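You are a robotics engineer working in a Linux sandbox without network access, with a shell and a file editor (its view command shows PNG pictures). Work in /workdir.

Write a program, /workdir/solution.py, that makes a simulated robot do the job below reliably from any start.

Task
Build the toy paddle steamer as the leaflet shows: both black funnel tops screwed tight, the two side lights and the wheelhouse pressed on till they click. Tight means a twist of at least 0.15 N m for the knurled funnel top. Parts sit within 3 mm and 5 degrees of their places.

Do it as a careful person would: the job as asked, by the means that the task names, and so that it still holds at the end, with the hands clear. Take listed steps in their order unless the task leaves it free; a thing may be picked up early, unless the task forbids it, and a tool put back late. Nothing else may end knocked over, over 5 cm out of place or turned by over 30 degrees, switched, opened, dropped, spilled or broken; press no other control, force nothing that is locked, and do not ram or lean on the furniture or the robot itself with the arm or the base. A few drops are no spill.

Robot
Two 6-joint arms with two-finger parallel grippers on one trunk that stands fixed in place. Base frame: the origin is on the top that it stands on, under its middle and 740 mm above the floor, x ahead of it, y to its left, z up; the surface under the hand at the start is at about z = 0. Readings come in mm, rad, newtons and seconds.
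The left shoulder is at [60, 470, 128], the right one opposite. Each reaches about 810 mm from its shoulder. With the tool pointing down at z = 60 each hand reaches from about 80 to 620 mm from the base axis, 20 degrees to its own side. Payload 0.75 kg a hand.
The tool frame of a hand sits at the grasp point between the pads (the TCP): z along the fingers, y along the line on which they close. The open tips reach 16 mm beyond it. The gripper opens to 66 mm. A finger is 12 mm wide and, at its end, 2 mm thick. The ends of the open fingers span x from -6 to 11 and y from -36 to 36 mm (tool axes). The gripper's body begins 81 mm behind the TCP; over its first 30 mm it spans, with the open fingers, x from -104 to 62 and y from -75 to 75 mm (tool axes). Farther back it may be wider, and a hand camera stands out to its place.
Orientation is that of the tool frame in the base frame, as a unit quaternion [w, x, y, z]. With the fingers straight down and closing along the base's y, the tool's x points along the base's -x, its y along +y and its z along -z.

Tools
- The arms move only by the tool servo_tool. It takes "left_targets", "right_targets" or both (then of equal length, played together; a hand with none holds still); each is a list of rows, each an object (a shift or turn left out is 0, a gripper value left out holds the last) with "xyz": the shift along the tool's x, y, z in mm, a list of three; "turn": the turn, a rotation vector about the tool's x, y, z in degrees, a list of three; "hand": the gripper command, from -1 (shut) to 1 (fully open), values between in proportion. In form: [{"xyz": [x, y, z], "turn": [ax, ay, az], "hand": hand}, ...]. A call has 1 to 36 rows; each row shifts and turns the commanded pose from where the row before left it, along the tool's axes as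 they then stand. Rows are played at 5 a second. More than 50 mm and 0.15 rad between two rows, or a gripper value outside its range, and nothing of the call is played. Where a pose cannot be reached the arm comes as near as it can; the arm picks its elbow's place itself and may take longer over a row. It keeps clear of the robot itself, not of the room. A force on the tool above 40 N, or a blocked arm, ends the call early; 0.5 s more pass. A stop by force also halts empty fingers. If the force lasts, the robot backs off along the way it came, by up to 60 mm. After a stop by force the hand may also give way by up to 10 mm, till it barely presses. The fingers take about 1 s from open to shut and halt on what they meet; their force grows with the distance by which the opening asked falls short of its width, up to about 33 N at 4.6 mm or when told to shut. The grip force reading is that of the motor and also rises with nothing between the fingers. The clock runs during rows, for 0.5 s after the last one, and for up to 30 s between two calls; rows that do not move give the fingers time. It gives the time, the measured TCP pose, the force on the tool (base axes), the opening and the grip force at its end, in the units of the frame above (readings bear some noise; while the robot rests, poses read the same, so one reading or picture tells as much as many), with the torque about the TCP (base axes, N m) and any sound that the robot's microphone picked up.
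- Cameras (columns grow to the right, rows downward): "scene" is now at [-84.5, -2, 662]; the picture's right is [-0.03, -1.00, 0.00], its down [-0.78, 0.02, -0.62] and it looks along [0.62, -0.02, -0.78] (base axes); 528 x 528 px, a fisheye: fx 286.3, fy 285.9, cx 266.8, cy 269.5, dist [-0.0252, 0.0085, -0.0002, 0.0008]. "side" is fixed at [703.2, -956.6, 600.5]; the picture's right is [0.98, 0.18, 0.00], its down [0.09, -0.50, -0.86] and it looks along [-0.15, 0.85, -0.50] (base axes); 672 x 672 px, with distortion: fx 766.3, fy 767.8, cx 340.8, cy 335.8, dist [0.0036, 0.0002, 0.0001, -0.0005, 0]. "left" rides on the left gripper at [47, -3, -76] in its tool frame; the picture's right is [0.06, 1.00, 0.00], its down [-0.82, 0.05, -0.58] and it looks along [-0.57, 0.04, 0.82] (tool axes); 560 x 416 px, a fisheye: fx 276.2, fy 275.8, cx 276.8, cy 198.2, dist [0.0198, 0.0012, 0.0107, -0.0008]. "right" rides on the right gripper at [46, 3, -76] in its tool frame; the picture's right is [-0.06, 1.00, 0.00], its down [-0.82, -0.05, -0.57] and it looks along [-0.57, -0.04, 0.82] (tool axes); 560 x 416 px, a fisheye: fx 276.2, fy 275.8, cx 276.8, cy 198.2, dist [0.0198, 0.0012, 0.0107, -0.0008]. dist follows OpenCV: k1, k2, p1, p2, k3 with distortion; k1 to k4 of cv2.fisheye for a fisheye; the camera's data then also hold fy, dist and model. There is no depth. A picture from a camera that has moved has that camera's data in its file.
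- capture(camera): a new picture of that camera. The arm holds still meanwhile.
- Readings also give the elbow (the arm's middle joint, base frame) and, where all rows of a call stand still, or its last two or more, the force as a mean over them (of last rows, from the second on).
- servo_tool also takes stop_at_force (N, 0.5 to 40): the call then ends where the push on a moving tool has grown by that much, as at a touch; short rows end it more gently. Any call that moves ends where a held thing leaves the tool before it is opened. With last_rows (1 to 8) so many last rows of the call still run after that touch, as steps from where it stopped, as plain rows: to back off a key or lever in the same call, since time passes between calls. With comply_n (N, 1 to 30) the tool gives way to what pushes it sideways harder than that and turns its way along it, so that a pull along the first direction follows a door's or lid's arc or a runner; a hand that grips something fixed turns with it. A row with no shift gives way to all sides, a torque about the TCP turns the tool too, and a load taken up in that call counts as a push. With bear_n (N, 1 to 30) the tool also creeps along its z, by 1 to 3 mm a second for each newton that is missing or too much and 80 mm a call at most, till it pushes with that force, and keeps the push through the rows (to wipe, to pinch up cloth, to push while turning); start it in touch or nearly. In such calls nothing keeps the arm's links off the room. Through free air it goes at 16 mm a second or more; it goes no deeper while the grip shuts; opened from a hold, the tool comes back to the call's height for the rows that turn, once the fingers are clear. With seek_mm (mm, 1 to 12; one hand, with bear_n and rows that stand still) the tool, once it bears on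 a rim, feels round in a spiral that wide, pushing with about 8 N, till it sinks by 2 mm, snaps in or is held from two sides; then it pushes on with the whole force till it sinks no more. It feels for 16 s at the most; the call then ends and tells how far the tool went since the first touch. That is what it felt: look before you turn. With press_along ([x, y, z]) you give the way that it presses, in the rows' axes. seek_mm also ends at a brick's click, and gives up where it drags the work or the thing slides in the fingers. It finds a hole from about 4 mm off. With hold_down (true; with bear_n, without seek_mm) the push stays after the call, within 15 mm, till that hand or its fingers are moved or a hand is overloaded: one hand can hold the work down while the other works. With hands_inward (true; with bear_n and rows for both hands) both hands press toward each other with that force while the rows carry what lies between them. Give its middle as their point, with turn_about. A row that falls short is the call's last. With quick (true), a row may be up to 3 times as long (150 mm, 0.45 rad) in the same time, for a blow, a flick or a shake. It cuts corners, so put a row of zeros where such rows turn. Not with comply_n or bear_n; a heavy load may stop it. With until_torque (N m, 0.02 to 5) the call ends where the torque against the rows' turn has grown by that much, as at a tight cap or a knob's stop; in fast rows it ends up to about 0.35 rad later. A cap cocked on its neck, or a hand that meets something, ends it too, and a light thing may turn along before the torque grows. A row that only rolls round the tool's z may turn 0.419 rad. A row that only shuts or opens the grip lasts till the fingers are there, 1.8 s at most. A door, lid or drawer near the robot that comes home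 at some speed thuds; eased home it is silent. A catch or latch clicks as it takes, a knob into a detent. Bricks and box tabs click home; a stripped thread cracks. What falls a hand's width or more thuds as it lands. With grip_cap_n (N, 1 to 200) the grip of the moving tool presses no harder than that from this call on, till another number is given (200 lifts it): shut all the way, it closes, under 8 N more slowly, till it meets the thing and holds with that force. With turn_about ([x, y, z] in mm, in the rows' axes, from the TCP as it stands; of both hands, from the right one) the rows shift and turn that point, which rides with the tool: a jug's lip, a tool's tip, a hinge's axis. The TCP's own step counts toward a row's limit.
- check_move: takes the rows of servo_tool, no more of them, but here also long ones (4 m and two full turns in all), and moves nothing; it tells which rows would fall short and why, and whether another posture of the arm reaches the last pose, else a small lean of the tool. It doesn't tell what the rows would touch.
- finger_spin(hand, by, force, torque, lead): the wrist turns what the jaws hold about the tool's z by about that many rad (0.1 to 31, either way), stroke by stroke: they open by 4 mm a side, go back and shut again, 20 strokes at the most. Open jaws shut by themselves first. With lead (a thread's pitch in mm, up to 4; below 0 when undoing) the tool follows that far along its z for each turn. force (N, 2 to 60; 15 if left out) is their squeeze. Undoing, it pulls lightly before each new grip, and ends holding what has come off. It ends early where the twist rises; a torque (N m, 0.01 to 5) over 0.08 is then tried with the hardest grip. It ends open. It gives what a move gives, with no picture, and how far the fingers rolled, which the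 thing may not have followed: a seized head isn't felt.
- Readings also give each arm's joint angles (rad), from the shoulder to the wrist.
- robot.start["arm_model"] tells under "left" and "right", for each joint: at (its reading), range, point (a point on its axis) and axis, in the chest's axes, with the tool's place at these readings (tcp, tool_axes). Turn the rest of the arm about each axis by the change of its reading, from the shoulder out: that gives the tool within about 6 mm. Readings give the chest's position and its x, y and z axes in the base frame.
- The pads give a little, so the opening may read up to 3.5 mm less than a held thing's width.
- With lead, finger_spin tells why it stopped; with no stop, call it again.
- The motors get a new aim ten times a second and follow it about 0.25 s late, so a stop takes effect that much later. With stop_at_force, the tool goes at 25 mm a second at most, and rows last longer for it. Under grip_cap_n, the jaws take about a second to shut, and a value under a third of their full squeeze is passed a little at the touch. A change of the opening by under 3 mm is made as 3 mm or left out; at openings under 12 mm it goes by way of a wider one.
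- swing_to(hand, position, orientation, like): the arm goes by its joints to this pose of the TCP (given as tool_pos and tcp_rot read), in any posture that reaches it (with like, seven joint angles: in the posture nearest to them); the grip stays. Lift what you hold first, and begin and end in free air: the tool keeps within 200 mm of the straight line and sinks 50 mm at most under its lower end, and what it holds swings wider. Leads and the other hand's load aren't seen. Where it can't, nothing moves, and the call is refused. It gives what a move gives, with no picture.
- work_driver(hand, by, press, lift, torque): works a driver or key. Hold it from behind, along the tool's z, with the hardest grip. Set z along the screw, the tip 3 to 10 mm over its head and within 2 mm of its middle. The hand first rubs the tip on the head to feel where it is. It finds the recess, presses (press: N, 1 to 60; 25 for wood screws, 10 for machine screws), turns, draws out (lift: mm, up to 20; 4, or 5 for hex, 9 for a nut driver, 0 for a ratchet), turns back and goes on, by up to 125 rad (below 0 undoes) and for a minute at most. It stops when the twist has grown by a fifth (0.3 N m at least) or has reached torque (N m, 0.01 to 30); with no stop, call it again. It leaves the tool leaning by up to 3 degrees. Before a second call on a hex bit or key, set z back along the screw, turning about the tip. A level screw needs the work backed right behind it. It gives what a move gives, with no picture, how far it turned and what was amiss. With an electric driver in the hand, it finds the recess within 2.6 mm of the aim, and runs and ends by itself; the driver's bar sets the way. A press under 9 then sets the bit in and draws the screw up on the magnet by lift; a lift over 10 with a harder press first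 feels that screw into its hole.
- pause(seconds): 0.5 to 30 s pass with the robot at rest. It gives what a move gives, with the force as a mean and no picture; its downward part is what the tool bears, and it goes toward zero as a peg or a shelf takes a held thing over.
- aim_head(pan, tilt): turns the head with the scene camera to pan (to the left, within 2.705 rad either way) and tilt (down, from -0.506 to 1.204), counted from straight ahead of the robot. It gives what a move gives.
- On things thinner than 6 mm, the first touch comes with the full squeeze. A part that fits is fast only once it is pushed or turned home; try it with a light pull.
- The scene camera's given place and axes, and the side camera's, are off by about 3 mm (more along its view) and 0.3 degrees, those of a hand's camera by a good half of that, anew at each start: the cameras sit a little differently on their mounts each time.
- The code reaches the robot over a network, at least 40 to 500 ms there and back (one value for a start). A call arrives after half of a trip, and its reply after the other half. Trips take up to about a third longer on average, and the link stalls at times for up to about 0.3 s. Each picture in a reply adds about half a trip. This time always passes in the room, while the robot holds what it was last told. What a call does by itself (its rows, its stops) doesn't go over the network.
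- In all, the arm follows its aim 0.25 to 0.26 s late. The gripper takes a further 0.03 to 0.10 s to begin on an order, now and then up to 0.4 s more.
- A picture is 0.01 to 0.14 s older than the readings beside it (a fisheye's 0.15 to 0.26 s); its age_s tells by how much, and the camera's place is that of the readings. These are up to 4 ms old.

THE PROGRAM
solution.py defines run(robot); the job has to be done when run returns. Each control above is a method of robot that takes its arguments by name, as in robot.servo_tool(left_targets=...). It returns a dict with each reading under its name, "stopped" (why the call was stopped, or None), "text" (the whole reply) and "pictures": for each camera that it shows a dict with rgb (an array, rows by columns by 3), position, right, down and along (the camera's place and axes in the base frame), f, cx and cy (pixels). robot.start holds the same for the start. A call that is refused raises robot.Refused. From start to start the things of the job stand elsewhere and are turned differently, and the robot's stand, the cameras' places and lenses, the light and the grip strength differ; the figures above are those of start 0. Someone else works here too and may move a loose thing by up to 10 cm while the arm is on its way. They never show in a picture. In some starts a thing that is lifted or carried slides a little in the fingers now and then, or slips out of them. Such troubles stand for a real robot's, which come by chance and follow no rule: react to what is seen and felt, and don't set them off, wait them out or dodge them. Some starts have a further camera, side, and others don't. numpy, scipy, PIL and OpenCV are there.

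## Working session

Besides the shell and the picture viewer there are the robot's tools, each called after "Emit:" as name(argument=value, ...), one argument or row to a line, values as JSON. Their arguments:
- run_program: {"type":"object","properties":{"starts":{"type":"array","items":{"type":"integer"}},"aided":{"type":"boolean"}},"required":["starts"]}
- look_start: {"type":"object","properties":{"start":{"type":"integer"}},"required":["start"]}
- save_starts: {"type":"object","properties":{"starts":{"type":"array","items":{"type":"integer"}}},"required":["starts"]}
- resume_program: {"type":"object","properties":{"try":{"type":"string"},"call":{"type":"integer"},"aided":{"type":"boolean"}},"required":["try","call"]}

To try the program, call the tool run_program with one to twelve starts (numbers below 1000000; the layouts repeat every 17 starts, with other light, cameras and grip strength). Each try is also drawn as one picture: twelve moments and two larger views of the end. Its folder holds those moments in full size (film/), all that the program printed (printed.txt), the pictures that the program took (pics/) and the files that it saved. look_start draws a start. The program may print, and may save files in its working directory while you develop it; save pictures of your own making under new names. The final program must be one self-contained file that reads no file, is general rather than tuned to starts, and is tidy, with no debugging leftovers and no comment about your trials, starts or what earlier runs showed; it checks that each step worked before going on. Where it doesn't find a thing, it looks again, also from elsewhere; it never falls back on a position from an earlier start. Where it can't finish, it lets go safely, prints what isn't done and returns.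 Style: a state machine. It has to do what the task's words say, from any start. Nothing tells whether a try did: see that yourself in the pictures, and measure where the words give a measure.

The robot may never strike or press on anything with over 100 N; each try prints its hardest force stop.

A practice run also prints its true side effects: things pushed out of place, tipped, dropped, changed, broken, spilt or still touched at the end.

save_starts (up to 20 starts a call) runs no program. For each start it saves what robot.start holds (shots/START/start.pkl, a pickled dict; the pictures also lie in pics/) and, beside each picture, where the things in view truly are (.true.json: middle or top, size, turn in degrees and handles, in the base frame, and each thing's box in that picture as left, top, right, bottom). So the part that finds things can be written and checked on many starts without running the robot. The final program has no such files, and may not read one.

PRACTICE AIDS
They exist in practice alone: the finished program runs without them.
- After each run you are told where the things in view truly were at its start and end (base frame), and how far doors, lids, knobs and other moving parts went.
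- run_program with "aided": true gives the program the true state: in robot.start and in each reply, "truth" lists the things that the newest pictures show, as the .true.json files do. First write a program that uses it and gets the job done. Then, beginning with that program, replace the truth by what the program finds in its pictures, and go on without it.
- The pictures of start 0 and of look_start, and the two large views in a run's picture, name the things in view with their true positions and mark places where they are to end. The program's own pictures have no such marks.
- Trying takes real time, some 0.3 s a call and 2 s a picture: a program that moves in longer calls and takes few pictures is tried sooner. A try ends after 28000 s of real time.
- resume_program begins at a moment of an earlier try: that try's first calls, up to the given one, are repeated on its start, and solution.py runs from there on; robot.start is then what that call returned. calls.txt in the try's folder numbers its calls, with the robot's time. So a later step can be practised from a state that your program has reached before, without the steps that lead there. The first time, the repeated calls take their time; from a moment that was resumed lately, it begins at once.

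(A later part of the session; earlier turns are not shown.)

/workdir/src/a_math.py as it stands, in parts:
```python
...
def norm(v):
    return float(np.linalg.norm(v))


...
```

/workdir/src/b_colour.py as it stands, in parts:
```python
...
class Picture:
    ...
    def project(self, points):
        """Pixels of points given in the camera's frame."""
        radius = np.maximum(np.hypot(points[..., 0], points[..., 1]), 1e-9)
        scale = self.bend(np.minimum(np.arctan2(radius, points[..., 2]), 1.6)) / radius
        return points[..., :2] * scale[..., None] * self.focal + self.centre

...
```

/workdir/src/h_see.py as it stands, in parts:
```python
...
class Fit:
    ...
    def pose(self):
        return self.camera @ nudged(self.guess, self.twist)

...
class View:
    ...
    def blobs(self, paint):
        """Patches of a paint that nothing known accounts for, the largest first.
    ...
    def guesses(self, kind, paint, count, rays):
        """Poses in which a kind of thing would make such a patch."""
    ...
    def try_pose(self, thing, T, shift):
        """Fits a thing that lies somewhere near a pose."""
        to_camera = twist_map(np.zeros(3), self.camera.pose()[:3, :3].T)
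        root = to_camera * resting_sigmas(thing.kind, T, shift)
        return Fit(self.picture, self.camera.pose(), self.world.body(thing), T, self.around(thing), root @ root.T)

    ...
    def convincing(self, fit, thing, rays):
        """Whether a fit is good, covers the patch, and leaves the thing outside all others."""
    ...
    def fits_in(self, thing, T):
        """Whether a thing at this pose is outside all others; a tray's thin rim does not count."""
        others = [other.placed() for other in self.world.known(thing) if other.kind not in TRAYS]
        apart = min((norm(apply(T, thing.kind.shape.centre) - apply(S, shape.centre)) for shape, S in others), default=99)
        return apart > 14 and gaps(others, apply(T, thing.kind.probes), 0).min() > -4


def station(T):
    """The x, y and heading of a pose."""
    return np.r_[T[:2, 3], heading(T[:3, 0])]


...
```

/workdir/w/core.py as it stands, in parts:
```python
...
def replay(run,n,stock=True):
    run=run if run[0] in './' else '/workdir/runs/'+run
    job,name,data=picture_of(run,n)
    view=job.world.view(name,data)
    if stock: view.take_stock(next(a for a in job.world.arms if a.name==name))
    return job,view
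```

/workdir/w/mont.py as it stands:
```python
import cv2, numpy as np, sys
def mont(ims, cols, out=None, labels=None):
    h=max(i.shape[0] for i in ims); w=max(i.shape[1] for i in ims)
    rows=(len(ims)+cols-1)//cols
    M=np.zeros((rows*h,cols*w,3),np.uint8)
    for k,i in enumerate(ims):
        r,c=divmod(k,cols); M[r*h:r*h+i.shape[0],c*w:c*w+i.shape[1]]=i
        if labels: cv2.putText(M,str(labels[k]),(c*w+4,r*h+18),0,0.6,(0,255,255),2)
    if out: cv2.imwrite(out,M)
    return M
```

```bash
cd /workdir/w; cat lg.sh; cat core.py; cat dev.py; cat build.py; cat t21.py; cat xskip.py
```

```text
#!/bin/bash
# lg.sh RUN from to [all]
f=/workdir/runs/$1/dev.txt
if [ "$4" = all ]; then awk -F'[][ ]' -v a=$2 -v b=$3 '$2>=a && $2<=b' $f | cut -c1-${5:-170}
else awk -F'[][ ]' -v a=$2 -v b=$3 '$2>=a && $2<=b' $f | grep -v "   slide\|   travel\|   fingers\|   roll\|   push\|settled" | cut -c1-${4:-170}; fi
import glob,os
for _f in sorted(glob.glob('/workdir/src/[a-z]_*.py'))+['/workdir/w/dev.py']:
    exec(compile(open(_f).read(),os.path.basename(_f),'exec'))
np.set_printoptions(precision=2,suppress=True,linewidth=200)
VERBOSE=[False]
def dlog(*a):
    if VERBOSE[0]: print(*a)
def load(f):
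    return load_job(zlib.decompress(open(f,'rb').read()),None)[0]
def calls(run):
    out=[];f=open(run+'/calls.pkl','rb')
    while True:
        try: out.append(pickle.load(f))
        except EOFError: return out
import json
def picture_of(run,n):
    job,_,c,_=load_job(zlib.decompress(open(f'{run}/w{n:03d}.pkl','rb').read()),None)
    cs=[x for x in calls(run) if x[0]>c]
    cap=next(x for x in cs if x[1]=='capture');name=cap[2]['camera'];data=dict(cap[3]['pictures'][name])
    for x in cs:
        if x is cap: break
        for a in job.world.arms: a.note(x[3])
    js=[f for f in sorted(glob.glob(f'{run}/pics/*_{name}.json')) if np.allclose(json.load(open(f))['position'],data['position'],atol=.06)]
    same=[x for x in calls(run) if x[1]=='capture' and x[2]['camera']==name and np.allclose(x[3]['pictures'][name]['position'],data['position'],atol=.06)]
    k=[x[0] for x in same].index(cap[0])
    data['rgb']=cv2.imread(js[k-len(same)][:-5]+'.png')[:,:,::-1].copy()
    return job,name,data
def replay(run,n,stock=True):
    run=run if run[0] in './' else '/workdir/runs/'+run
    job,name,data=picture_of(run,n)
    view=job.world.view(name,data)
    if stock: view.take_stock(next(a for a in job.world.arms if a.name==name))
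    return job,view


# ======================= development layer =======================
import base64, io, os, pickle, sys, time, traceback, zlib
np.set_printoptions(precision=1, suppress=True, linewidth=220)
DEV = dict(calls=0, t=0.0, log=[], pics=0, states=0, F=dict(left=0, right=0))
def dlog(*a):
    with open("dev.txt", "a") as f:
        print("[%d %.0f]" % (DEV["calls"], DEV["t"]), *a, file=f)
def shared_objects():
    out = {}
    for name, kind in THINGS.items():
        out["k" + name] = kind
    for n, step in enumerate(STEPS):
        out["s%d" % n] = step
    return out
class DevPickler(pickle.Pickler):
    def __init__(self, f):
        super().__init__(f); self.ids = {id(v): k for k, v in shared_objects().items()}
    def persistent_id(self, o):
        if isinstance(o, Spy): return "robot"
        return self.ids.get(id(o))
    def reducer_override(self, o):
        if isinstance(o, type) and globals().get(o.__name__) is o and o.__module__ == Job.__module__:
            return (eval, ("__import__('builtins').DEVNS[%r]" % o.__name__,))
        return NotImplemented
class DevUnpickler(pickle.Unpickler):
    def __init__(self, f, robot):
        super().__init__(f); self.robot = robot
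    def persistent_load(self, k):
        return self.robot if k == "robot" else shared_objects()[k]
import builtins
builtins.DEVNS = globals()
def dump_job(job, state):
    f = io.BytesIO(); DevPickler(f).dump((job, state, DEV["calls"], DEV["pics"])); return f.getvalue()
def load_job(data, robot):
    return DevUnpickler(io.BytesIO(data), robot).load()
class Spy:
    def __init__(self, robot):
        self.robot, self.start, self.Refused = robot, robot.start, robot.Refused
    def __getattr__(self, name):
        def call(**k):
            r = getattr(self.robot, name)(**k)
            DEV["calls"] += 1; DEV["t"] = r.get("t", DEV["t"])
            if "left_ft_force" in r: DEV["F"] = {h: np.array(r[h + "_ft_force"]) for h in ("left", "right")}
            light = {a: b for a, b in r.items() if a != "pictures"}
            if name == "capture":
                light["pictures"] = {c: {a: b for a, b in p.items() if a != "rgb"} for c, p in r["pictures"].items()}
            with open("calls.pkl", "ab") as f: pickle.dump((DEV["calls"], name, k, light), f)
            odd = [l for l in r["text"].split("\n") if any(w in l.lower() for w in ("sound", "reach", "click", "thud", "heard", "short"))]
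            if r.get("stopped") or odd or name == "finger_spin": dlog("   !!", name, r.get("stopped"), odd if name != "finger_spin" else r["text"][:260].replace("\n", "|"))
            return r
        return call
def draw(view, k=2):
    im = cv2.resize((np.clip(view.picture.rgb, 0, 1)[:, :, ::-1] * 255).astype(np.uint8), None, fx=k, fy=k, interpolation=cv2.INTER_CUBIC)
    for th, f in view.fits.items():
        if not f.count: continue
        for p, dd, ww in zip(f.outline.pixels, f.misfit, f.sure):
            cv2.circle(im, tuple(int(round(v * k + (k - 1) / 2)) for v in p), 1, (0, 0, 255) if ww == 0 else (0, 255, 0) if abs(dd) < .8 else (255, 0, 255), -1)
        p = f.outline.pixels.mean(0) * k
        cv2.putText(im, f'{th.name[:9]} {f.score:.2f}', (int(p[0]) + 8, int(p[1])), 0, .45, (0, 255, 255) if f.good else (0, 0, 255), 1, cv2.LINE_AA)
    return im
def brief(view):
    return " ".join(f'{th.name.replace(" ", "")[:7]}:{f.score:.2f}{"" if f.good else "!"}' for th, f in view.fits.items() if f.count)
def wrap_method(cls, name, after, before=None):
    old = getattr(cls, name)
    def new(self, *a, **k):
        pre = before(self, *a, **k) if before else None
        out = old(self, *a, **k)
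        after(self, out, pre, *a, **k)
        return out
    new.__name__ = name
    setattr(cls, name, new)
def after_look(job, view, pre, arm):
    DEV["pics"] += 1
    cv2.imwrite("v%03d.jpg" % DEV["pics"], draw(view), [cv2.IMWRITE_JPEG_QUALITY, 88])
    now = {t.name for t in job.world.known()}
    dlog("  look v%03d" % DEV["pics"], arm.name, brief(view), *(["+%s" % sorted(now - pre)] if now - pre else []), *(["-%s" % sorted(pre - now)] if pre - now else []))
def before_look(job, arm):
    open("w%03d.pkl" % (DEV["pics"] + 1), "wb").write(zlib.compress(dump_job(job, "look"), 1))
    return {t.name for t in job.world.known()}
wrap_method(Job, "look", after_look, before_look)
def off(drive, T):
    return apply(drive.arm.tool.pose(), TIP) - apply(T, TIP)
wrap_method(Drive, "slide", lambda d, o, p, T, *a, **k: dlog("    slide", d.arm.name[0], "by", -p, "off", off(d, T), "ang %.0f" % (1000 * norm(difference(T, d.arm.tool.pose())[3:])), "F", DEV["F"][d.arm.name], *([] if k.get("free", True) else ["touch"])), lambda d, T, *a, **k: off(d, T))
wrap_method(Drive, "travel", lambda d, o, p, path, *a, **k: dlog("    travel", d.arm.name[0], len(path), "at", d.arm.tool.pose()[:3, 3].round(), "q", (d.arm.q * 100).round().astype(int), "off", off(d, d.arm.frames(path[-1])[2]), "bias", (d.bias * 1000).round().astype(int)))
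wrap_method(Drive, "push", lambda d, o, p, pt, f, *a, **k: dlog("    push", f, "moved", d.arm.tool.pose()[:3, 3] - p, "F", DEV["F"][d.arm.name]), lambda d, *a, **k: d.arm.tool.pose()[:3, 3])
wrap_method(Drive, "fix_aim", lambda d, o, p: dlog("    fix_aim"))
wrap_method(Planner, "peek", lambda s, T, p, arm, over: dlog("  peek", difference(T, over) * (1, 1, 1, 57, 57, 57)))
wrap_method(Drive, "roll", lambda d, o, p, a: dlog("    roll %.2f -> %.2f q6 %.2f w %.1f" % (a, o, d.arm.q[5], d.arm.width), "base %.2f" % np.median(d.drags or 0), DEV["F"][d.arm.name], d.arm.tool.pose()[:3, 3]))
wrap_method(Drive, "fingers", lambda d, o, p, w, *a: dlog("    fingers", round(float(w), 1), "->", d.arm.width))
def say_carry(c):
    if c is None: return "None"
    T = c.thing.pose() @ c.grip
    return f"{c.thing.name} {c.arm.name} cost {c.cost:.1f} lean {np.degrees(np.arccos(-T[2, 2])):.0f} griptilt {np.degrees(np.arccos(np.clip(-c.grip[2, 2], -1, 1))):.0f} w {c.width} at {T[:3, 3].round()} stop {None if c.stop is None else (c.stop[:3, 3].round(), c.stop[:3, 2].round(1))}"
wrap_method(Planner, "carry", lambda s, c, p, step: dlog("  plan", say_carry(c), "%.1fs" % (time.process_time() - p)), lambda *a: time.process_time())
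def stations(course):
    return None if course is None else (len(course), [np.r_[T[:2, 3], np.degrees(heading(T[:3, 0]))].round() for T in course[[0, -1]]])
wrap_method(Harbour, "course", lambda s, c, p, steps: dlog("  course", stations(c), "cost now %.1f" % s.costs(s.now[None], steps)[0], "%.1fs" % (time.process_time() - p)), lambda *a: time.process_time())
wrap_method(Harbour, "towing", lambda s, c, p, *a: dlog("  towing", say_carry(c[0]), stations(c[1])))
wrap_method(View, "reconsider", lambda s, c, p, th: c and dlog("  FLIPPED", th.name))
def seat_errors(job):
    out = []
    for step in STEPS:
        th = job.world.things[step.part]
        if th.rides_on(job.world.hull):
            seat = job.world.seat(step)
            out.append((step.part, job.world.hull.pose()[:3, :3].T @ (th.pose()[:3, 3] - seat[:3, 3]), round(float(np.degrees(between(th.pose()[:3, 2], seat[:3, 2]))), 1)))
    return out
def dev_run(job, state):
    began = time.time()
    while state:
        name = state.__name__
        DEV["states"] += 1
        open("s%04d_%s.pkl" % (DEV["calls"], name), "wb").write(zlib.compress(dump_job(job, name), 1))
        dlog(name.upper(), job.todo[0].part if job.todo else "", "try %.1f" % job.tries, "h %.1f" % job.height() if job.todo else "", station(job.world.hull.pose()) * (1, 1, 57.3))
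        if dev_stop(job, name): break
        try:
            state = state()
        except Setback as e:
            dlog("SETBACK", e); print("setback", DEV["calls"], name, job.todo[0].part if job.todo else "", str(e)[:70])
            state = job.recover
        pass
    dlog("END", seat_errors(job))
    print("t %.0f calls %d pics %d real %.0f left %d" % (DEV["t"], DEV["calls"], DEV["pics"], time.time() - began, len(job.todo)))
def dev_stop(job, name):
    return False
RESUME = None
def run(robot):
    spy = Spy(robot)
    try:
        if RESUME:
            job, name, DEV["calls"], DEV["pics"] = load_job(zlib.decompress(base64.b64decode(RESUME[min(RESUME, key=lambda t: abs(t - robot.start["t"]))])), spy)
            job.setbacks = 0
            for d in job.drives.values(): d.drags = getattr(d, "drags", [])
            for arm in job.world.arms:
                if arm.name + "_width" in robot.start: arm.note(robot.start)
        else:
            job, name = Job(spy), "survey"
        dev_run(job, getattr(job, name))
    except Exception:
        dlog(traceback.format_exc()); print(traceback.format_exc()[-600:])
wrap_method(Drive, "settle", lambda d, o, p, T, tol, point=TIP, *a, **k: dlog("    settled", tol, "in", DEV["calls"] - p, "off", apply(d.arm.tool.pose(), point) - apply(T, point), "ang %.0f" % (1000 * norm(difference(T, d.arm.tool.pose())[3:]))), lambda *a, **k: DEV["calls"])
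wrap_method(Job, "lower", lambda j, o, p, rim, end: dlog("  lower from %.1f to %.1f" % (rim, end), o, "h %.1f" % j.height(), "xy", (j.part.pose() - j.world.seat(j.step))[:2, 3]))
wrap_method(View, "hunt", lambda v, o, p, th: dlog("  hunt", th.name, v.saw(th), station(th.pose())))
def say_seat(w, out, pre, step):
    th, seat = w.things[step.part], w.seat(step)
    dlog("  seated", out, w.hull.pose()[:3, :3].T @ (th.pose()[:3, 3] - seat[:3, 3]), round(float(np.degrees(between(th.pose()[:3, 2], seat[:3, 2]))), 1))
wrap_method(World, "seated", say_seat)
import glob,sys,base64
src=''.join(open(f).read() for f in sorted(glob.glob('/workdir/src/[a-z]_*.py')))
import os,pickle
def when(a):
    n=int(os.path.basename(a)[1:5]);f=open(os.path.dirname(a)+'/calls.pkl','rb');t=0
    while True:
        try: c=pickle.load(f)
        except EOFError: return t
        if c[0]>n: return t
        t=float(c[3].get('t',t))
args=sys.argv[1:]
if 'final' not in args:
    src+=open('/workdir/w/dev.py').read()
    for a in args:
        if a.endswith('.pkl'): src+='\nRESUME = {**(RESUME or {}), %r: %r}\n'%(when(a),base64.b64encode(open(a,'rb').read()).decode())
        elif a.endswith('.py'): src+='\n'+open(a).read()
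        else: src+='\ndef dev_stop(job, name):\n    return %s\n'%a
compile(src,'solution.py','exec');open('/workdir/solution.py','w').write(src);print(len(src.split('\n')),'lines')
from core import *
import sys
job,v=replay(sys.argv[1],int(sys.argv[2]))
th=job.world.things[sys.argv[3]];f=v.fits[th];o=f.outline
print(f.score,f.count,len(o))
P=v.picture
for k in range(0,len(o),max(1,len(o)//14)):
    s=1 if o.own[0][k] else -1
    row=[]
    for d in (-4,-2,2,4):
        p=o.pixels[k]+s*d*o.across[k]
        c=P.rgb[int(round(p[1])),int(round(p[0]))];h=cv2.cvtColor(c[None,None],cv2.COLOR_RGB2HSV)[0,0]
        pt=o.paint[(0 if s*d<0 else 1),k]
        row.append('%3.0f %.2f %.2f m%.1f'%(*h,P.matches(pt,p)))
    print(o.paint[:,k],'%.2f %5.2f'%(f.sure[k],f.misfit[k]),' | '.join(row))
def dev_stop(job, name):
    if name == "choose" and job.tries >= 5 and job.todo:
        dlog("SKIP", job.step.part); print("skip", job.step.part); job.todo.pop(0); job.tries = job.tows = 0
    return job.setbacks >= 9 or DEV["t"] > 2200
```

```bash
cd /workdir/w; ./lg.sh 021_start30 120 200 220
```

```text
[122 207]   look v023 right cabin:0.69 paddlew:0.68 roof:0.71 bigtray:0.58
[128 215]   look v024 right paddlew:0.68 cabin:0.68 bigtray:0.75
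[128 215] INSERT paddle wheel try 1.0 h 21.0 [ 478.4 -121.1   45.6]
[131 222]   look v025 right hull:0.59 paddlew:0.67 deck:0.93 boiler:0.80 roof:0.69 cabin:0.60 bigtray:0.48
[135 225]   look v026 right hull:0.57 paddlew:0.60 deck:0.85 boiler:0.82 roof:0.68 cabin:0.56 bigtray:0.62
[140 232]   lower from 30.0 to 0.0 True h -0.4 xy [0.1 1.1]
[140 232] RELEASE paddle wheel try 1.0 h -0.4 [ 478.4 -121.    45.6]
[142 235] VERIFY paddle wheel try 1.0 h 0.0 [ 478.4 -121.    45.6]
[144 236]   look v027 right hull:0.48 paddlew:0.50 deck:0.79 boiler:0.74 roof:0.68 cabin:0.56 bigtray:0.71
[144 236]   seated True [-0.2  0.4 -1.6] 178.9
[144 236] CHOOSE green light try 0.0 h -22.0 [ 478.5 -121.    45.5]
[144 236]   course None cost now 20.2 0.4s
[144 236] INSPECT green light try 1.0 h -22.0 [ 478.5 -121.    45.5]
[148 243]   look v028 left hull:0.77 foretop:0.79 afttop:0.95 liferin:0.81 sailor:0.64 greenli:0.76 redligh:0.90 smalltr:0.41
[148 243]   plan green light left cost 14.5 lean 10 griptilt 100 w 16.0 at [589. 240.  25.] stop (array([410.,   0.,   8.]), array([-0., -1.,  0.])) 6.7s
[148 243] TAKE green light try 1.0 h -21.9 [ 478.4 -120.9   45.5]
[151 253]   look v029 left afttop:0.85 sailor:0.65 foretop:0.89 liferin:0.83 greenli:0.00! captain:0.75 redligh:0.87 aftfunn:0.51 smalltr:0.46 -['green light']
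[151 253] SETBACK the thing is not where it was
[151 253] RECOVER green light try 1.0 h -21.8 [ 478.3 -120.8   45.5]
[151 253] CHOOSE green light try 1.0 h -21.8 [ 478.3 -120.8   45.5]
[154 257]   look v030 left hull:0.76 mast:0.64 foretop:0.87 wheelho:0.73 afttop:0.92 forefun:0.76 captain:0.46 sailor:0.67 liferin:0.89 redligh:0.80 smalltr:0.40 greenli:0.77 +['green light']
[154 257]   course None cost now 20.2 0.4s
[154 257] INSPECT green light try 2.0 h -21.5 [ 478.6 -120.8   45.5]
[157 261]   look v031 left hull:0.75 mast:0.66 wheelho:0.73 foretop:0.79 afttop:0.91 forefun:0.82 aftfunn:0.75 captain:0.76 sailor:0.96 greenli:0.73 redligh:0.85 liferin:0.76 smalltr:0.63
[157 261]   plan green light left cost 12.3 lean 19 griptilt 70 w 16.0 at [542. 196.  23.] stop (array([410.,   0.,   0.]), array([0., 0., 1.])) 6.7s
[157 261] TAKE green light try 2.0 h -21.5 [ 478.4 -120.8   45.5]
[160 273]   look v032 left forefun:0.55 foretop:0.84 afttop:0.91 wheelho:0.65 captain:0.79 greenli:0.75 redligh:0.84 sailor:0.74 liferin:0.81 smalltr:0.49
[170 284]   look v033 left forefun:0.56 foretop:0.84 greenli:0.44 captain:0.76 sailor:0.73 aftfunn:0.52! smalltr:0.18!
[170 284] SET_DOWN green light try 2.0 h 2.8 [ 478.5 -120.9   45.5]
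[173 293]   look v034 left hull:0.57 greenli:0.60 bigtray:0.72
[179 301]   look v035 left hull:0.56 greenli:0.85 bigtray:0.82
[179 301] CHOOSE green light try 2.0 h -34.2 [ 477.4 -116.6   46.6]
[179 301]   course (20, [array([ 477., -117.,   47.]), array([ 453., -117.,  119.])]) cost now 21.8 0.4s
[179 301] TOW green light try 3.0 h -34.2 [ 477.4 -116.6   46.6]
[179 301]   towing hull right cost 2.5 lean 30 griptilt 30 w 9.1 at [495. -97. 106.] stop None (20, [array([ 477., -117.,   47.]), array([ 453., -117.,  119.])])
[183 313]   look v036 right hull:0.74 boiler:0.20! aftfunn:0.77 forefun:0.79 foretop:0.98 greenli:0.86 smalltr:0.65 bigtray:0.50
[198 344]   look v037 right hull:0.75 boiler:0.86 captain:0.55 smalltr:0.57
[198 344] CHOOSE green light try 2.0 h -33.8 [ 457.5 -115.3  117.9]
[198 344]   course (2, [array([ 457., -115.,  118.]), array([ 445., -115.,  118.])]) cost now 24.6 0.4s
[198 344] TOW green light try 3.0 h -33.8 [ 457.5 -115.3  117.9]
[198 344]   towing None None
[198 344] INSPECT green light try 3.0 h -33.8 [ 457.5 -115.3  117.9]
```

```bash
cd /workdir/w; ./lg.sh 021_start30 198 420 200 | grep -v "look v" | head -40; grep -c . ../runs/021_start30/dev.txt; grep "look v" ../runs/021_start30/dev.txt | sed -n 38,80p | cut -c1-150
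```

```text
[198 344] CHOOSE green light try 2.0 h -33.8 [ 457.5 -115.3  117.9]
[198 344]   course (2, [array([ 457., -115.,  118.]), array([ 445., -115.,  118.])]) cost now 24.6 0.4s
[198 344] TOW green light try 3.0 h -33.8 [ 457.5 -115.3  117.9]
[198 344]   towing None None
[198 344] INSPECT green light try 3.0 h -33.8 [ 457.5 -115.3  117.9]
[202 355] CHOOSE green light try 3.0 h -33.9 [ 457.1 -116.   117.8]
[352 626] FINISH green light try 4.0 h -34.0 [ 457.4 -116.3  117.9]
[353 631] END [('boiler', array([ 0.4, -0.5, -0.4]), 0.3), ('paddle wheel', array([ 0.1,  0.9, -1.4]), 179.7)]
340
[202 355]   look v038 left hull:0.64 aftfunn:0.83 boiler:0.69 cabin:0.84 foretop:0.88 afttop:0.96 liferin:0.78 redligh:0.76 bigtray:0.78
[206 363]   look v039 right hull:0.62 mast:0.54 aftfunn:0.77 forefun:0.80 foretop:0.98 captain:0.61 wheelho:0.76 afttop:0.95 smalltr:0.46
[209 368]   look v040 right hull:0.60 paddlew:0.62 cabin:0.74 deck:0.84 mast:0.65 roof:0.80 boiler:0.75 aftfunn:0.81 forefun:0.81 captain:0.60 smalltr
[212 374]   look v041 right hull:0.78 captain:0.61 sailor:0.66 smalltr:0.58
[216 381]   look v042 left hull:0.70 mast:0.61 wheelho:0.71 forefun:0.19! aftfunn:0.68 afttop:0.94 foretop:0.82 sailor:0.72 captain:0.63 liferin:0.86 
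[220 388]   look v043 right hull:0.66 paddlew:0.59 boiler:0.78 mast:0.58 aftfunn:0.63 captain:0.54 bigtray:0.69 smalltr:0.65
[224 396]   look v044 left hull:0.61 aftfunn:0.68 afttop:0.96 liferin:0.82 paddlew:0.44! foretop:0.83 deck:0.50 boiler:0.30! captain:0.64 cabin:0.63 r
[228 404]   look v045 right hull:0.71 paddlew:0.82 boiler:0.59 captain:0.50 foretop:0.98 smalltr:0.55 bigtray:0.52
[232 412]   look v046 left hull:0.64 deck:0.75 boiler:0.69 captain:0.70 redligh:0.71 bigtray:0.73 smalltr:0.41
[235 415]   look v047 left hull:0.68 paddlew:0.49 boiler:0.39! deck:0.57 bigtray:0.50
[238 419]   look v048 left hull:0.70 mast:0.67 aftfunn:0.75 boiler:0.64 wheelho:0.74 foretop:0.88 afttop:0.85 captain:0.69 sailor:0.74 paddlew:0.40! r
[242 426]   look v049 right hull:0.69 deck:0.88 roof:0.77 cabin:0.78 paddlew:0.68 boiler:0.56 mast:0.53 aftfunn:0.79 forefun:0.74 foretop:0.98 wheelho
[246 433]   look v050 left hull:0.66 aftfunn:0.69 liferin:0.83 foretop:0.87 captain:0.74 redligh:0.87 smalltr:0.50 bigtray:0.81
[250 441]   look v051 right hull:0.66 boiler:0.63 paddlew:0.62 smalltr:0.53
[254 448]   look v052 left hull:0.71 aftfunn:0.72 foretop:0.86 afttop:0.97 sailor:0.73 captain:0.69 liferin:0.86 redligh:0.92 smalltr:0.41 bigtray:0.7
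[258 455]   look v053 right hull:0.66 roof:0.68 cabin:0.68 paddlew:0.72 foretop:0.97 boiler:0.68 captain:0.57 afttop:0.97 bigtray:0.53 smalltr:0.68
[262 461]   look v054 left hull:0.70 mast:0.63 forefun:0.84 aftfunn:0.67 wheelho:0.69 afttop:0.88 sailor:0.68 smalltr:0.42
[266 467]   look v055 right hull:0.62 deck:0.88 roof:0.77 cabin:0.79 paddlew:0.78 boiler:0.44 bigtray:0.53 smalltr:0.74
[270 474]   look v056 left hull:0.58 mast:0.61 forefun:0.74 wheelho:0.68 afttop:0.88 sailor:0.69 smalltr:0.69
[274 481]   look v057 right mast:0.55 aftfunn:0.76 forefun:0.75 captain:0.60 foretop:0.98 wheelho:0.75 afttop:0.96 smalltr:0.48
[277 485]   look v058 right deck:0.85 hull:0.66 roof:0.83 cabin:0.73 paddlew:0.56 bigtray:0.57
[281 492]   look v059 left hull:0.64 deck:0.70 paddlew:0.50 cabin:0.66 roof:0.58 boiler:0.69 foretop:0.74 captain:0.63 liferin:0.77 redligh:0.82 bigtr
[284 497]   look v060 left mast:0.63 forefun:0.43 wheelho:0.67 aftfunn:0.56 afttop:0.95 sailor:0.77 captain:0.68 liferin:0.76 smalltr:0.45
[288 504]   look v061 right hull:0.57 cabin:0.82 deck:0.61 roof:0.75 paddlew:0.57 mast:0.53 aftfunn:0.62 forefun:0.53 bigtray:0.52 smalltr:0.67
[292 512]   look v062 left hull:0.49 mast:0.57 forefun:0.75 aftfunn:0.63 cabin:0.44! wheelho:0.70 smalltr:0.33 bigtray:0.75
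[296 518]   look v063 right hull:0.61 deck:0.83 paddlew:0.54 boiler:0.43! bigtray:0.57
[299 524]   look v064 right mast:0.58 aftfunn:0.70 forefun:0.77 captain:0.63 foretop:0.98 wheelho:0.75 afttop:0.95 sailor:0.63 liferin:0.80 smalltr:0.
[303 534]   look v065 left hull:0.58 paddlew:0.70 deck:0.63 cabin:0.73 roof:0.68 bigtray:0.71
[306 540]   look v066 left mast:0.67 forefun:0.75 wheelho:0.65 aftfunn:0.66 sailor:0.77 afttop:0.91 liferin:0.76 foretop:0.79 cabin:0.62 smalltr:0.44 
[310 548]   look v067 right hull:0.47 cabin:0.94 paddlew:0.52 deck:0.74 roof:0.77 bigtray:0.54 smalltr:0.66
[314 556]   look v068 left hull:0.49 mast:0.63 wheelho:0.71 forefun:0.80 aftfunn:0.76 afttop:0.96 cabin:0.62 foretop:0.85 boiler:0.39! roof:0.50 lifer
[318 561]   look v069 right deck:0.91 hull:0.60 roof:0.63 cabin:0.60 paddlew:0.60 boiler:0.77 bigtray:0.56
[322 568]   look v070 left hull:0.54 mast:0.67 forefun:0.80 aftfunn:0.72 wheelho:0.64 deck:0.49 cabin:0.48 afttop:0.88 roof:0.50 boiler:0.34! foretop:
[326 576]   look v071 right deck:0.85 hull:0.60 roof:0.81 cabin:0.74 paddlew:0.61 boiler:0.37! mast:0.34! aftfunn:0.54 forefun:0.44! bigtray:0.71 smal
[330 584]   look v072 left hull:0.59 mast:0.68 wheelho:0.64 forefun:0.69 paddlew:0.49! afttop:0.96 deck:0.58 foretop:0.79 liferin:0.85 cabin:0.67 boil
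[334 592]   look v073 right hull:0.55 cabin:0.79 deck:0.86 roof:0.67 paddlew:0.70 bigtray:0.54 smalltr:0.47
[338 599]   look v074 left mast:0.54 wheelho:0.51 sailor:0.59 smalltr:0.69
[342 605]   look v075 right hull:0.68 deck:0.77 roof:0.68 cabin:0.73 bigtray:0.62
[345 612]   look v076 right hull:0.69 mast:0.56 aftfunn:0.84 forefun:0.77 paddlew:0.55 foretop:0.97 captain:0.63 wheelho:0.72 afttop:0.95 smalltr:0.50
[348 618]   look v077 right deck:0.77 roof:0.65 hull:0.49 cabin:0.77 paddlew:0.60 bigtray:0.52 smalltr:0.41
[352 626]   look v078 left hull:0.70 mast:0.66 forefun:0.70 wheelho:0.66 aftfunn:0.69 sailor:0.75 afttop:0.89 foretop:0.87 captain:0.66 boiler:0.48! l
```

```bash
cd /workdir/w; cat m.py; r=../runs/021_start30; python m.py 2 0.6 $r/v035.jpg $r/v036.jpg $r/v037.jpg $r/v038.jpg
```

```text
import sys,cv2
sys.path.insert(0,'/workdir/w')
from mont import mont
# usage: m.py cols scale files...
cols=int(sys.argv[1]);k=float(sys.argv[2])
mont([cv2.resize(cv2.imread(f),None,fx=k,fy=k,interpolation=cv2.INTER_AREA) for f in sys.argv[3:]],cols,'/workdir/w/t.png',[f.split('start')[-1][:-4] for f in sys.argv[3:]])
```

View /workdir/w/t.png

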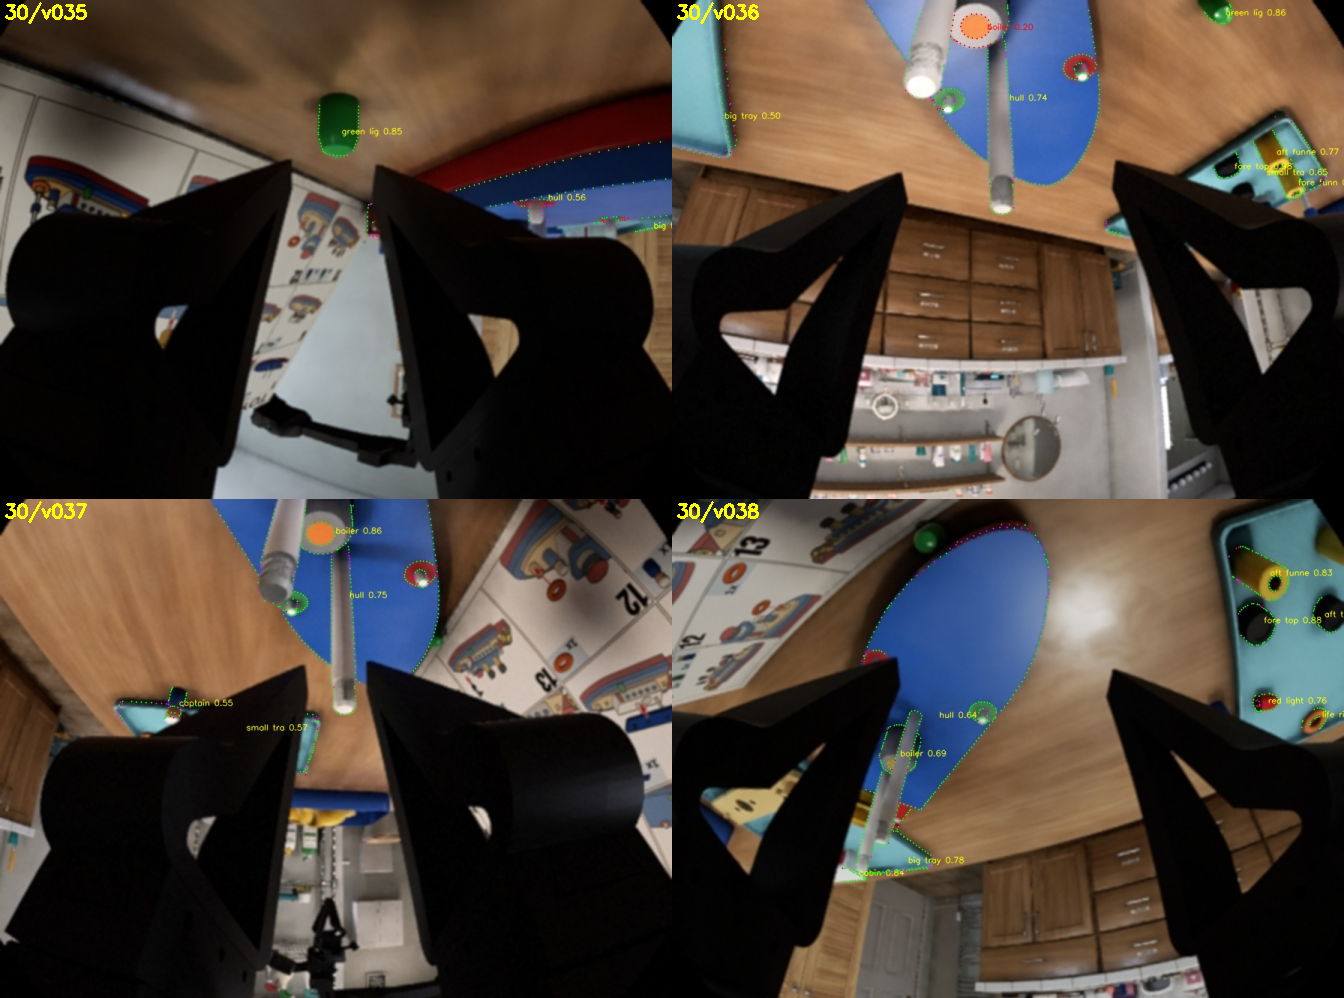

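```bash
cd /workdir/w; cat > t24.py <<'E'
from core import *
import sys
job,v=replay(sys.argv[1],int(sys.argv[2]))
W=job.world;th=W.things[sys.argv[3]];th.found=False
print('easel',station(W.things['easel'].pose()),'hull',station(W.hull.pose()))
for paint in th.kind.patches:
  for count,rays,whole in v.blobs(paint):
    print('blob',count,whole,v.picture.project(rays.mean(0)@v.camera.pose()[:3,:3]))
    for T in v.guesses(th.kind,paint,count,rays):
        f=v.try_pose(th,T,2+.1*th.kind.shape.radius);T2=f.pose()
        print('  ',T[:3,3],T2[:3,3],T2[:3,2],'%.2f %d'%(f.score,f.count),f.good,v.fits_in(th,T2),v.convincing(f,th,rays), 'dist %.0f'%norm(f.guess[:3,3]))
E
python t24.py 021_start30 38 "green light"; python t24.py 021_start30 41 "green light"; cat plot.py | head -40; cat maps.py | head -30; cat fake.py
```

```text
easel [149.8  -30.97   0.  ] hull [ 457.11 -115.96    2.06]
blob 348.0 True [213.1   34.36]
   [352.89 -16.87   0.  ] [351.83 -15.96   0.01] [ 0. -0.  1.] 0.50 24 True True False dist 218
   [347.39  -8.32   7.9 ] [344.16  -4.94   7.84] [ 0.5  -0.87 -0.  ] 0.26 36 False True False dist 208
   [342.36 -15.07   7.9 ] [343.78 -16.44   7.91] [ 0.99 -0.12  0.  ] 0.46 29 True True False dist 210
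   [343.57 -23.4    7.9 ] [347.14 -22.14   7.88] [0.77 0.64 0.  ] 0.39 19 False True False dist 212
   [350.32 -28.43   7.9 ] [349.72 -23.31   7.85] [0.4  0.92 0.  ] 0.39 20 False True False dist 214
   [358.65 -27.22   7.9 ] [356.03 -22.58   7.85] [-0.66  0.75 -0.  ] 0.18 31 False True False dist 214
   [363.69 -20.47   7.9 ] [366.37 -22.85   7.92] [-0.95  0.32  0.  ] 0.40 17 False True False dist 212
   [362.47 -12.14   7.9 ] [365.41  -9.87   7.88] [-0.88 -0.47 -0.  ] 0.37 14 False True False dist 210
   [355.72  -7.11   7.9 ] [354.86  -2.68   7.87] [-0.22 -0.98 -0.  ] 0.50 22 True True False dist 208
blob 69.0 True [456.54  29.11]
easel [149.78 -30.92   0.  ] hull [ 457.32 -116.15    2.06]
blob 29.0 False [396.89 134.31]
blob 17.0 False [361.06 145.71]
blob 28.0 True [427.1  125.32]
blob 16.0 True [352.5  148.62]
import numpy as np, cv2
def plot(series,w=500,h=300,title=''):
    im=np.full((h,w,3),255,np.uint8)
    X=np.concatenate([np.asarray(s[0],float) for s in series]);Y=np.concatenate([np.asarray(s[1],float) for s in series])
    x0,x1,y0,y1=X.min(),X.max()+1e-9,Y.min(),Y.max()+1e-9
    cols=[(200,0,0),(0,140,0),(0,0,220),(0,150,200),(150,0,150),(100,100,0),(0,0,0)]
    for k,s in enumerate(series):
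        P=np.c_[30+(np.array(s[0])-x0)/(x1-x0)*(w-40),h-20-(np.array(s[1])-y0)/(y1-y0)*(h-40)].astype(np.int32)
        if len(s)<3: cv2.polylines(im,[P],False,cols[k%7],1,cv2.LINE_AA)
        for p in P: cv2.circle(im,tuple(int(v) for v in p),2,cols[k%7],-1)
    cv2.putText(im,f'{title} x[{x0:.3g},{x1:.3g}] y[{y0:.3g},{y1:.3g}]',(5,14),0,0.45,(0,0,0),1,cv2.LINE_AA)
    return im
from geo import *; from mont import *; import glob
def truth(s):
    th={}
    for f in glob.glob(f'/workdir/shots/{s}/pics/*.true.json'):
        for t in json.load(open(f))['things']: th[(t['name'],tuple(t['centre']))]=t
    return list(th.values())
if __name__=='__main__':
  ims=[]
  for s in range(17):
    P=start(s)['pictures']['scene']
    xs=np.arange(760,40,-2.);ys=np.arange(600,-660,-2.)
    X,Y=np.meshgrid(xs,ys,indexing='ij');uv=proj(P,np.c_[X.ravel(),Y.ravel(),0*X.ravel()]).reshape(X.shape+(2,)).astype(np.float32)
    im=cv2.remap(P['rgb'][:,:,::-1],uv[...,0],uv[...,1],cv2.INTER_LINEAR)
    px=lambda x,y:(int((600-y)/2),int((760-x)/2))
    for y in (470,-470): cv2.circle(im,px(60,y),275,(255,255,255),1)
    for t in truth(s):
        c=t['centre'];L,W=t['size'][:2];a=np.radians(t['yaw']);u=np.array([np.cos(a),np.sin(a)]);v=np.array([-u[1],u[0]])
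        cv2.polylines(im,[np.array([px(*(c[:2]+u*L/2*i+v*W/2*j)) for i,j in((1,1),(1,-1),(-1,-1),(-1,1))])],True,(0,255,0),1)
    ims.append(im)
  mont(ims[:15],3,'t.png',range(17))
# offline rehearsal: kinematic robot, the surveyed world taken as true, no pictures, no contact
import os;os.environ['OPENBLAS_NUM_THREADS']='1'
from core import *
import core,sys,tempfile
class FakeView:
    def saw(s,t): return t.found
    def reconsider(s,t): return False
    def follow(s,t,*a): return True
    def __getattr__(s,n): return lambda *a,**k: True
class Fake:
    class Refused(Exception): pass
    def __init__(s,job):
        s.job=job;s.q={a.name:a.q.copy() for a in job.world.arms};s.T={a.name:chain(job.drives[a].aim)[6] for a in job.world.arms}
        s.w={'left':66,'right':66};s.t=0;s.hits={};s.state='';s.looks=0
    def rep(s):
        r=dict(stopped=None,text='',t=s.t);DEV['t']=s.t
        for a in s.job.world.arms:
            T=a.shoulder@chain(s.q[a.name])[6];h=a.name
            r.update({h+'_tool_pos':T[:3,3],h+'_tcp_rot':np.roll(Rotation.from_matrix(T[:3,:3]).as_quat(),1),h+'_width':s.w[h],h+'_joint angles':[0]*7,h+'_ft_force':[0,0,0],h+'_torque':[0,0,0]})
        return r
    def follow(s,a):
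        h=a.name;aim=solve(s.T[h]);c=aim-sag(aim);s.q[h]=np.clip(s.q[h],c-play(aim),c+play(aim))
        w=s.job.world
        if s.state in('press','screw'): return
        mine=w.family(s.job.carry.thing) if s.job.carry and s.state in('tow','take','release','insert','set_down','recover') else []
        for th in w.known(*mine):
            g=gaps([th.placed()],s.job.planner.balls(a,s.q[h],s.w[h]),np.r_[BALLS[:,3],LINK_RADII-8]).min()
            if g<-.5: k=(s.job.todo[0].part if s.job.todo else '',s.state,th.name);s.hits[k]=min(s.hits.get(k,0),round(g,1))
    def servo_tool(s,**k):
        for a in s.job.world.arms:
            for row in k.get(a.name+'_targets',[]):
                assert norm(row.get('xyz',[0]))<50 and norm(rad(row.get('turn',[0])))<(.15 if any(row.get('turn',[0,0])[:2]) else .419)
                s.T[a.name]=s.T[a.name]@pose(row.get('xyz',[0,0,0]),rot(rad(row.get('turn',[0,0,0]))));s.t+=.2
                if 'hand' in row:
                    assert abs(row['hand'])<=1
                    s.w[a.name]=max(33*(row['hand']+1),s.job.carry.width-1.5 if row['hand']==-1 else 0)
                s.follow(a)
        s.t+=.8;return s.rep()
    def swing_to(s,hand,position,orientation,like):
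        a=[a for a in s.job.world.arms if a.name==hand][0]
        s.T[hand]=inverse(a.shoulder)@pose(position,Rotation.from_quat(np.roll(orientation,-1)).as_matrix());s.follow(a);return s.rep()
    def pause(s,**k): s.t+=1;return s.rep()
    aim_head=pause
def rehearse(f):
    job=load(f);R=Fake(job);job.robot=R;job.planner=Planner(job.world);job.setbacks=0
    for d in job.drives.values(): d.robot=R;d.bias*=0
    def look(arm): R.t+=2;R.looks+=1;return FakeView()
    job.look=look;job.look_around=lambda:None
    def screw(): return job.release
    def press(): return job.release
    job.screw=screw;job.press=press
    state=job.choose;notes=[];t0=time.time()
    while state:
        R.state=state.__name__;dlog(R.state.upper(),job.todo[0].part if job.todo else '')
        if R.state=='tow': notes.append('T')
        if R.state=='set_down': notes.append('s')
        if R.state=='insert': notes.append('%s%s%.0f'%(job.step.part.replace('aft ','a').replace('fore ','f')[:3],job.arm.name[0].upper(),job.carry.cost))
        try: state=state()
        except Setback as e: notes.append('[%s: %s]'%(R.state,e));state=job.recover
    print(f.split('/')[-2],'t %.0f looks %d cpu %.0f'%(R.t,R.looks,time.time()-t0),' '.join(notes),R.hits or '',flush=True)
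if __name__=='__main__':
    if '-v' in sys.argv: core.VERBOSE[0]=True
    for d in sys.argv[1:]:
        if d!='-v': rehearse(d if d.endswith('pkl') else sorted(glob.glob(f'/workdir/runs/{d}/s*_choose.pkl'))[0])
```

```bash
cd /workdir/w; ./lg.sh 021_start22 130 430 190 | grep -v "course None\|^\[[0-9 ]*\] RECOVER" | head -120
```

```text
[131 236]   look v027 right paddlew:0.71 cabin:0.66 bigtray:0.81
[131 236] INSERT paddle wheel try 1.0 h 22.6 [354.6 -67.2  87.9]
[134 242]   look v028 right hull:0.58 paddlew:0.67 boiler:0.79 forefun:0.48! aftfunn:0.75 bigtray:0.65
[137 245]   look v029 right hull:0.56 paddlew:0.65 boiler:0.79 forefun:0.43! bigtray:0.78
[144 253]   lower from 30.0 to 0.0 True h 0.8 xy [1.6 0.5]
[144 253] RELEASE paddle wheel try 1.0 h 0.8 [354.7 -67.3  87.9]
[146 256] VERIFY paddle wheel try 1.0 h 0.0 [354.7 -67.3  87.9]
[148 257]   look v030 right hull:0.53 paddlew:0.47 boiler:0.80 forefun:0.56 aftfunn:0.37! bigtray:0.65
[148 257]   seated True [ 0.4 -0.4  0.7] 178.4
[148 257] CHOOSE green light try 0.0 h -25.5 [354.9 -66.7  88. ]
[148 257] INSPECT green light try 1.0 h -25.5 [354.9 -66.7  88. ]
[152 265]   look v031 left wheelho:0.57 captain:0.77 greenli:0.72 smalltr:0.53
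[152 265]   plan None 7.2s
[152 265] CHOOSE green light try 1.0 h -25.4 [354.8 -66.8  88. ]
[152 265] INSPECT green light try 2.0 h -25.4 [354.8 -66.8  88. ]
[155 277]   look v032 left foretop:0.93 sailor:0.76 wheelho:0.78 captain:0.60 liferin:0.80 afttop:0.94 smalltr:0.43
[155 277]   FLIPPED green light
[155 277]   plan green light left cost 4.3 lean 30 griptilt 30 w 16.0 at [641. 102.  27.] stop None 0.2s
[155 277] TAKE green light try 2.0 h -29.4 [354.8 -66.8  88. ]
[158 281]   look v033 left captain:0.63 wheelho:0.59 greenli:0.80 smalltr:0.66
[164 289]   look v034 left captain:0.00! greenli:0.48 smalltr:0.25!
[164 289] INSERT green light try 2.0 h -4.6 [354.8 -66.8  88. ]
[167 295]   look v035 left hull:0.60 boiler:0.69 greenli:0.42! forefun:0.00! foretop:0.00! bigtray:0.70 smalltr:0.08!
[167 295] SETBACK the boat is not where it was
[170 299]   look v036 left hull:0.71 boiler:0.77 greenli:0.40! foretop:0.00! bigtray:0.68 smalltr:0.12!
[170 299] SET_DOWN green light try 3.0 h 46.8 [347.6 -87.4  99.3]
[173 303]   look v037 left hull:0.60 greenli:0.54 foretop:0.00! paddlew:0.16! captain:0.03!
[181 314]   look v038 left hull:0.53 forefun:0.00! greenli:0.36! wheelho:0.00! redligh:0.08! smalltr:0.15! -['fore funnel']
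[181 314] CHOOSE green light try 3.0 h -33.9 [339.6 -90.9 105.2]
[181 314]   course (8, [array([340., -91., 105.]), array([388., -43.,  99.])]) cost now 10.1 0.9s
[181 314] TOW green light try 4.0 h -33.9 [339.6 -90.9 105.2]
[181 314]   towing hull right cost 2.7 lean 10 griptilt 10 w 9.1 at [333. -63. 106.] stop None (8, [array([340., -91., 105.]), array([388., -43.,  99.])])
[185 328]   look v039 right hull:0.68 boiler:0.68 mast:0.00! aftfunn:0.00! foretop:0.00! wheelho:0.00! sailor:0.00! afttop:0.03! greenli:0.69 captain:0.00! forefun:0.54 +['fore funnel']
[197 350]   look v040 right hull:0.55 boiler:0.58 foretop:0.00! wheelho:0.00! afttop:0.02! sailor:0.00! smalltr:0.02! -['aft top']
[197 350] CHOOSE green light try 3.0 h -27.4 [393.2 -37.3 100.2]
[197 350] INSPECT green light try 4.0 h -27.4 [393.2 -37.3 100.2]
[201 360]   look v041 left hull:0.66 mast:0.00! boiler:0.78 aftfunn:0.00! forefun:0.74 liferin:0.61 smalltr:0.03! afttop:0.91 +['aft top'] -['aft funnel']
[201 360]   FLIPPED green light
[201 360]   plan green light left cost 2.7 lean 10 griptilt 10 w 16.0 at [450.  85.  23.] stop None 0.3s
[201 360] TAKE green light try 4.0 h -36.5 [392.8 -37.3 100.4]
[204 366]   look v042 left hull:0.52 afttop:0.85 paddlew:0.42! boiler:0.46 foretop:0.00! redligh:0.75 deck:0.48 greenli:0.63 cabin:0.66 roof:0.63 smalltr:0.02! bigtray:0.73
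[217 380]   look v043 left hull:0.30 afttop:0.13! redligh:0.60 foretop:0.00! greenli:0.34! cabin:0.55! roof:0.73 smalltr:0.03! bigtray:0.63
[217 380] INSERT green light try 4.0 h -29.4 [390.3 -42.4 101.8]
[220 385]   hunt hull False [390.3 -42.4   1.8]
[220 385]   look v044 left hull:0.01! paddlew:0.00! forefun:0.66 greenli:0.00! cabin:0.65 roof:0.66 bigtray:0.68 -['boiler', 'hull', 'paddle wheel']
[220 385] SETBACK the boat is not where it was
[223 392]   look v045 left forefun:0.46 greenli:0.11! cabin:0.63 roof:0.62 bigtray:0.00!
[227 399] INSERT green light try 5.0 h 178.8 [370.7 -89.7 109.8]
[230 406]   look v046 left hull:0.36 paddlew:0.65 greenli:0.12! deck:0.39! roof:0.47 forefun:0.75 bigtray:0.27!
[234 410]   look v047 left hull:0.42 paddlew:0.73 boiler:0.64 greenli:0.17! deck:0.34! roof:0.45! bigtray:0.30!
[243 420]   lower from 9.0 to 6.0 False h 15.3 xy [ 2.7 -3.3]
[246 422]   look v048 left hull:0.39 paddlew:0.72 greenli:0.21! deck:0.34! roof:0.49
[253 429]   look v049 left hull:0.44 paddlew:0.77 greenli:0.25! deck:0.26! roof:0.49
[260 436]   look v050 left hull:0.44 paddlew:0.75 greenli:0.25! deck:0.32! roof:0.40!
[269 445]   lower from 9.0 to 6.0 False h 13.9 xy [ 2.7 -3.1]
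[272 448]   look v051 left hull:0.41 paddlew:0.74 greenli:0.28! deck:0.40! roof:0.50
[277 452]   look v052 left hull:0.43 paddlew:0.78 greenli:0.21! deck:0.35! roof:0.41!
[283 458]   look v053 left hull:0.43 paddlew:0.79 greenli:0.26! deck:0.37! roof:0.48 bigtray:0.34
[289 464]   look v054 left hull:0.43 paddlew:0.72 greenli:0.22! deck:0.38! roof:0.51 bigtray:0.26!
[302 478]   lower from 9.0 to 6.0 False h 13.0 xy [ 1.4 -2.2]
[305 480]   look v055 left hull:0.36 paddlew:0.75 greenli:0.26! deck:0.37! roof:0.44! bigtray:0.72
[312 486]   look v056 left hull:0.43 paddlew:0.72 greenli:0.32! deck:0.29! roof:0.49
[317 491]   look v057 left hull:0.44 paddlew:0.69 greenli:0.21! deck:0.39! roof:0.45!
[322 496]   look v058 left hull:0.42 paddlew:0.80 greenli:0.29! deck:0.33! roof:0.46! bigtray:0.68
[333 508]   lower from 9.0 to 6.0 False h 11.8 xy [-0.3  2.3]
[336 510]   look v059 left hull:0.45 paddlew:0.70 boiler:0.66 greenli:0.17! deck:0.16! roof:0.48! bigtray:0.17!
[341 515]   look v060 left hull:0.47 paddlew:0.77 greenli:0.24! deck:0.35! roof:0.42! bigtray:0.07!
[347 521]   look v061 left hull:0.45 paddlew:0.73 greenli:0.15! deck:0.38! roof:0.45!
[351 525]   look v062 left hull:0.43 paddlew:0.78 greenli:0.20! deck:0.40! roof:0.47! bigtray:0.67
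[357 532]   lower from 9.0 to 6.0 False h 12.8 xy [ 1.2 -0.8]
[360 534]   look v063 left hull:0.45 paddlew:0.77 greenli:0.14! deck:0.31! roof:0.45!
[366 540]   look v064 left hull:0.45 paddlew:0.75 greenli:0.06! deck:0.34! roof:0.48 bigtray:0.11!
[372 546]   look v065 left hull:0.44 paddlew:0.78 greenli:0.10! deck:0.38! roof:0.41!
[376 550]   look v066 left hull:0.43 paddlew:0.75 greenli:0.03! deck:0.33! roof:0.45!
[386 560]   lower from 9.0 to 6.0 False h 13.4 xy [ 0.1 -1.2]
[389 563]   look v067 left hull:0.45 paddlew:0.75 greenli:0.11! deck:0.20! roof:0.43!
[396 571]   lower from 9.0 to 6.0 False h 13.1 xy [ 0.8 -2.1]
[399 573]   look v068 left hull:0.46 paddlew:0.77 greenli:0.08! deck:0.18! roof:0.42!
[404 578]   look v069 left hull:0.46 paddlew:0.73 boiler:0.73 greenli:0.07! deck:0.15! roof:0.49!
[413 587]   lower from 9.0 to 6.0 False h 13.3 xy [-1.1  0.4]
[416 590]   look v070 left hull:0.45 paddlew:0.75 boiler:0.54 greenli:0.22! deck:0.04! roof:0.42!
[421 596]   lower from 9.0 to 6.0 False h 13.1 xy [ 0.4 -1.2]
[422 597] SETBACK the part does not go in
[425 600]   look v071 left hull:0.45 paddlew:0.75 boiler:0.62 greenli:0.00! deck:0.22! roof:0.32!
[425 600] SET_DOWN green light try 6.0 h 13.3 [ 362.6 -112.1  110.4]
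[428 607]   look v072 left greenli:0.30! cabin:0.59 smalltr:0.03! bigtray:0.80
```

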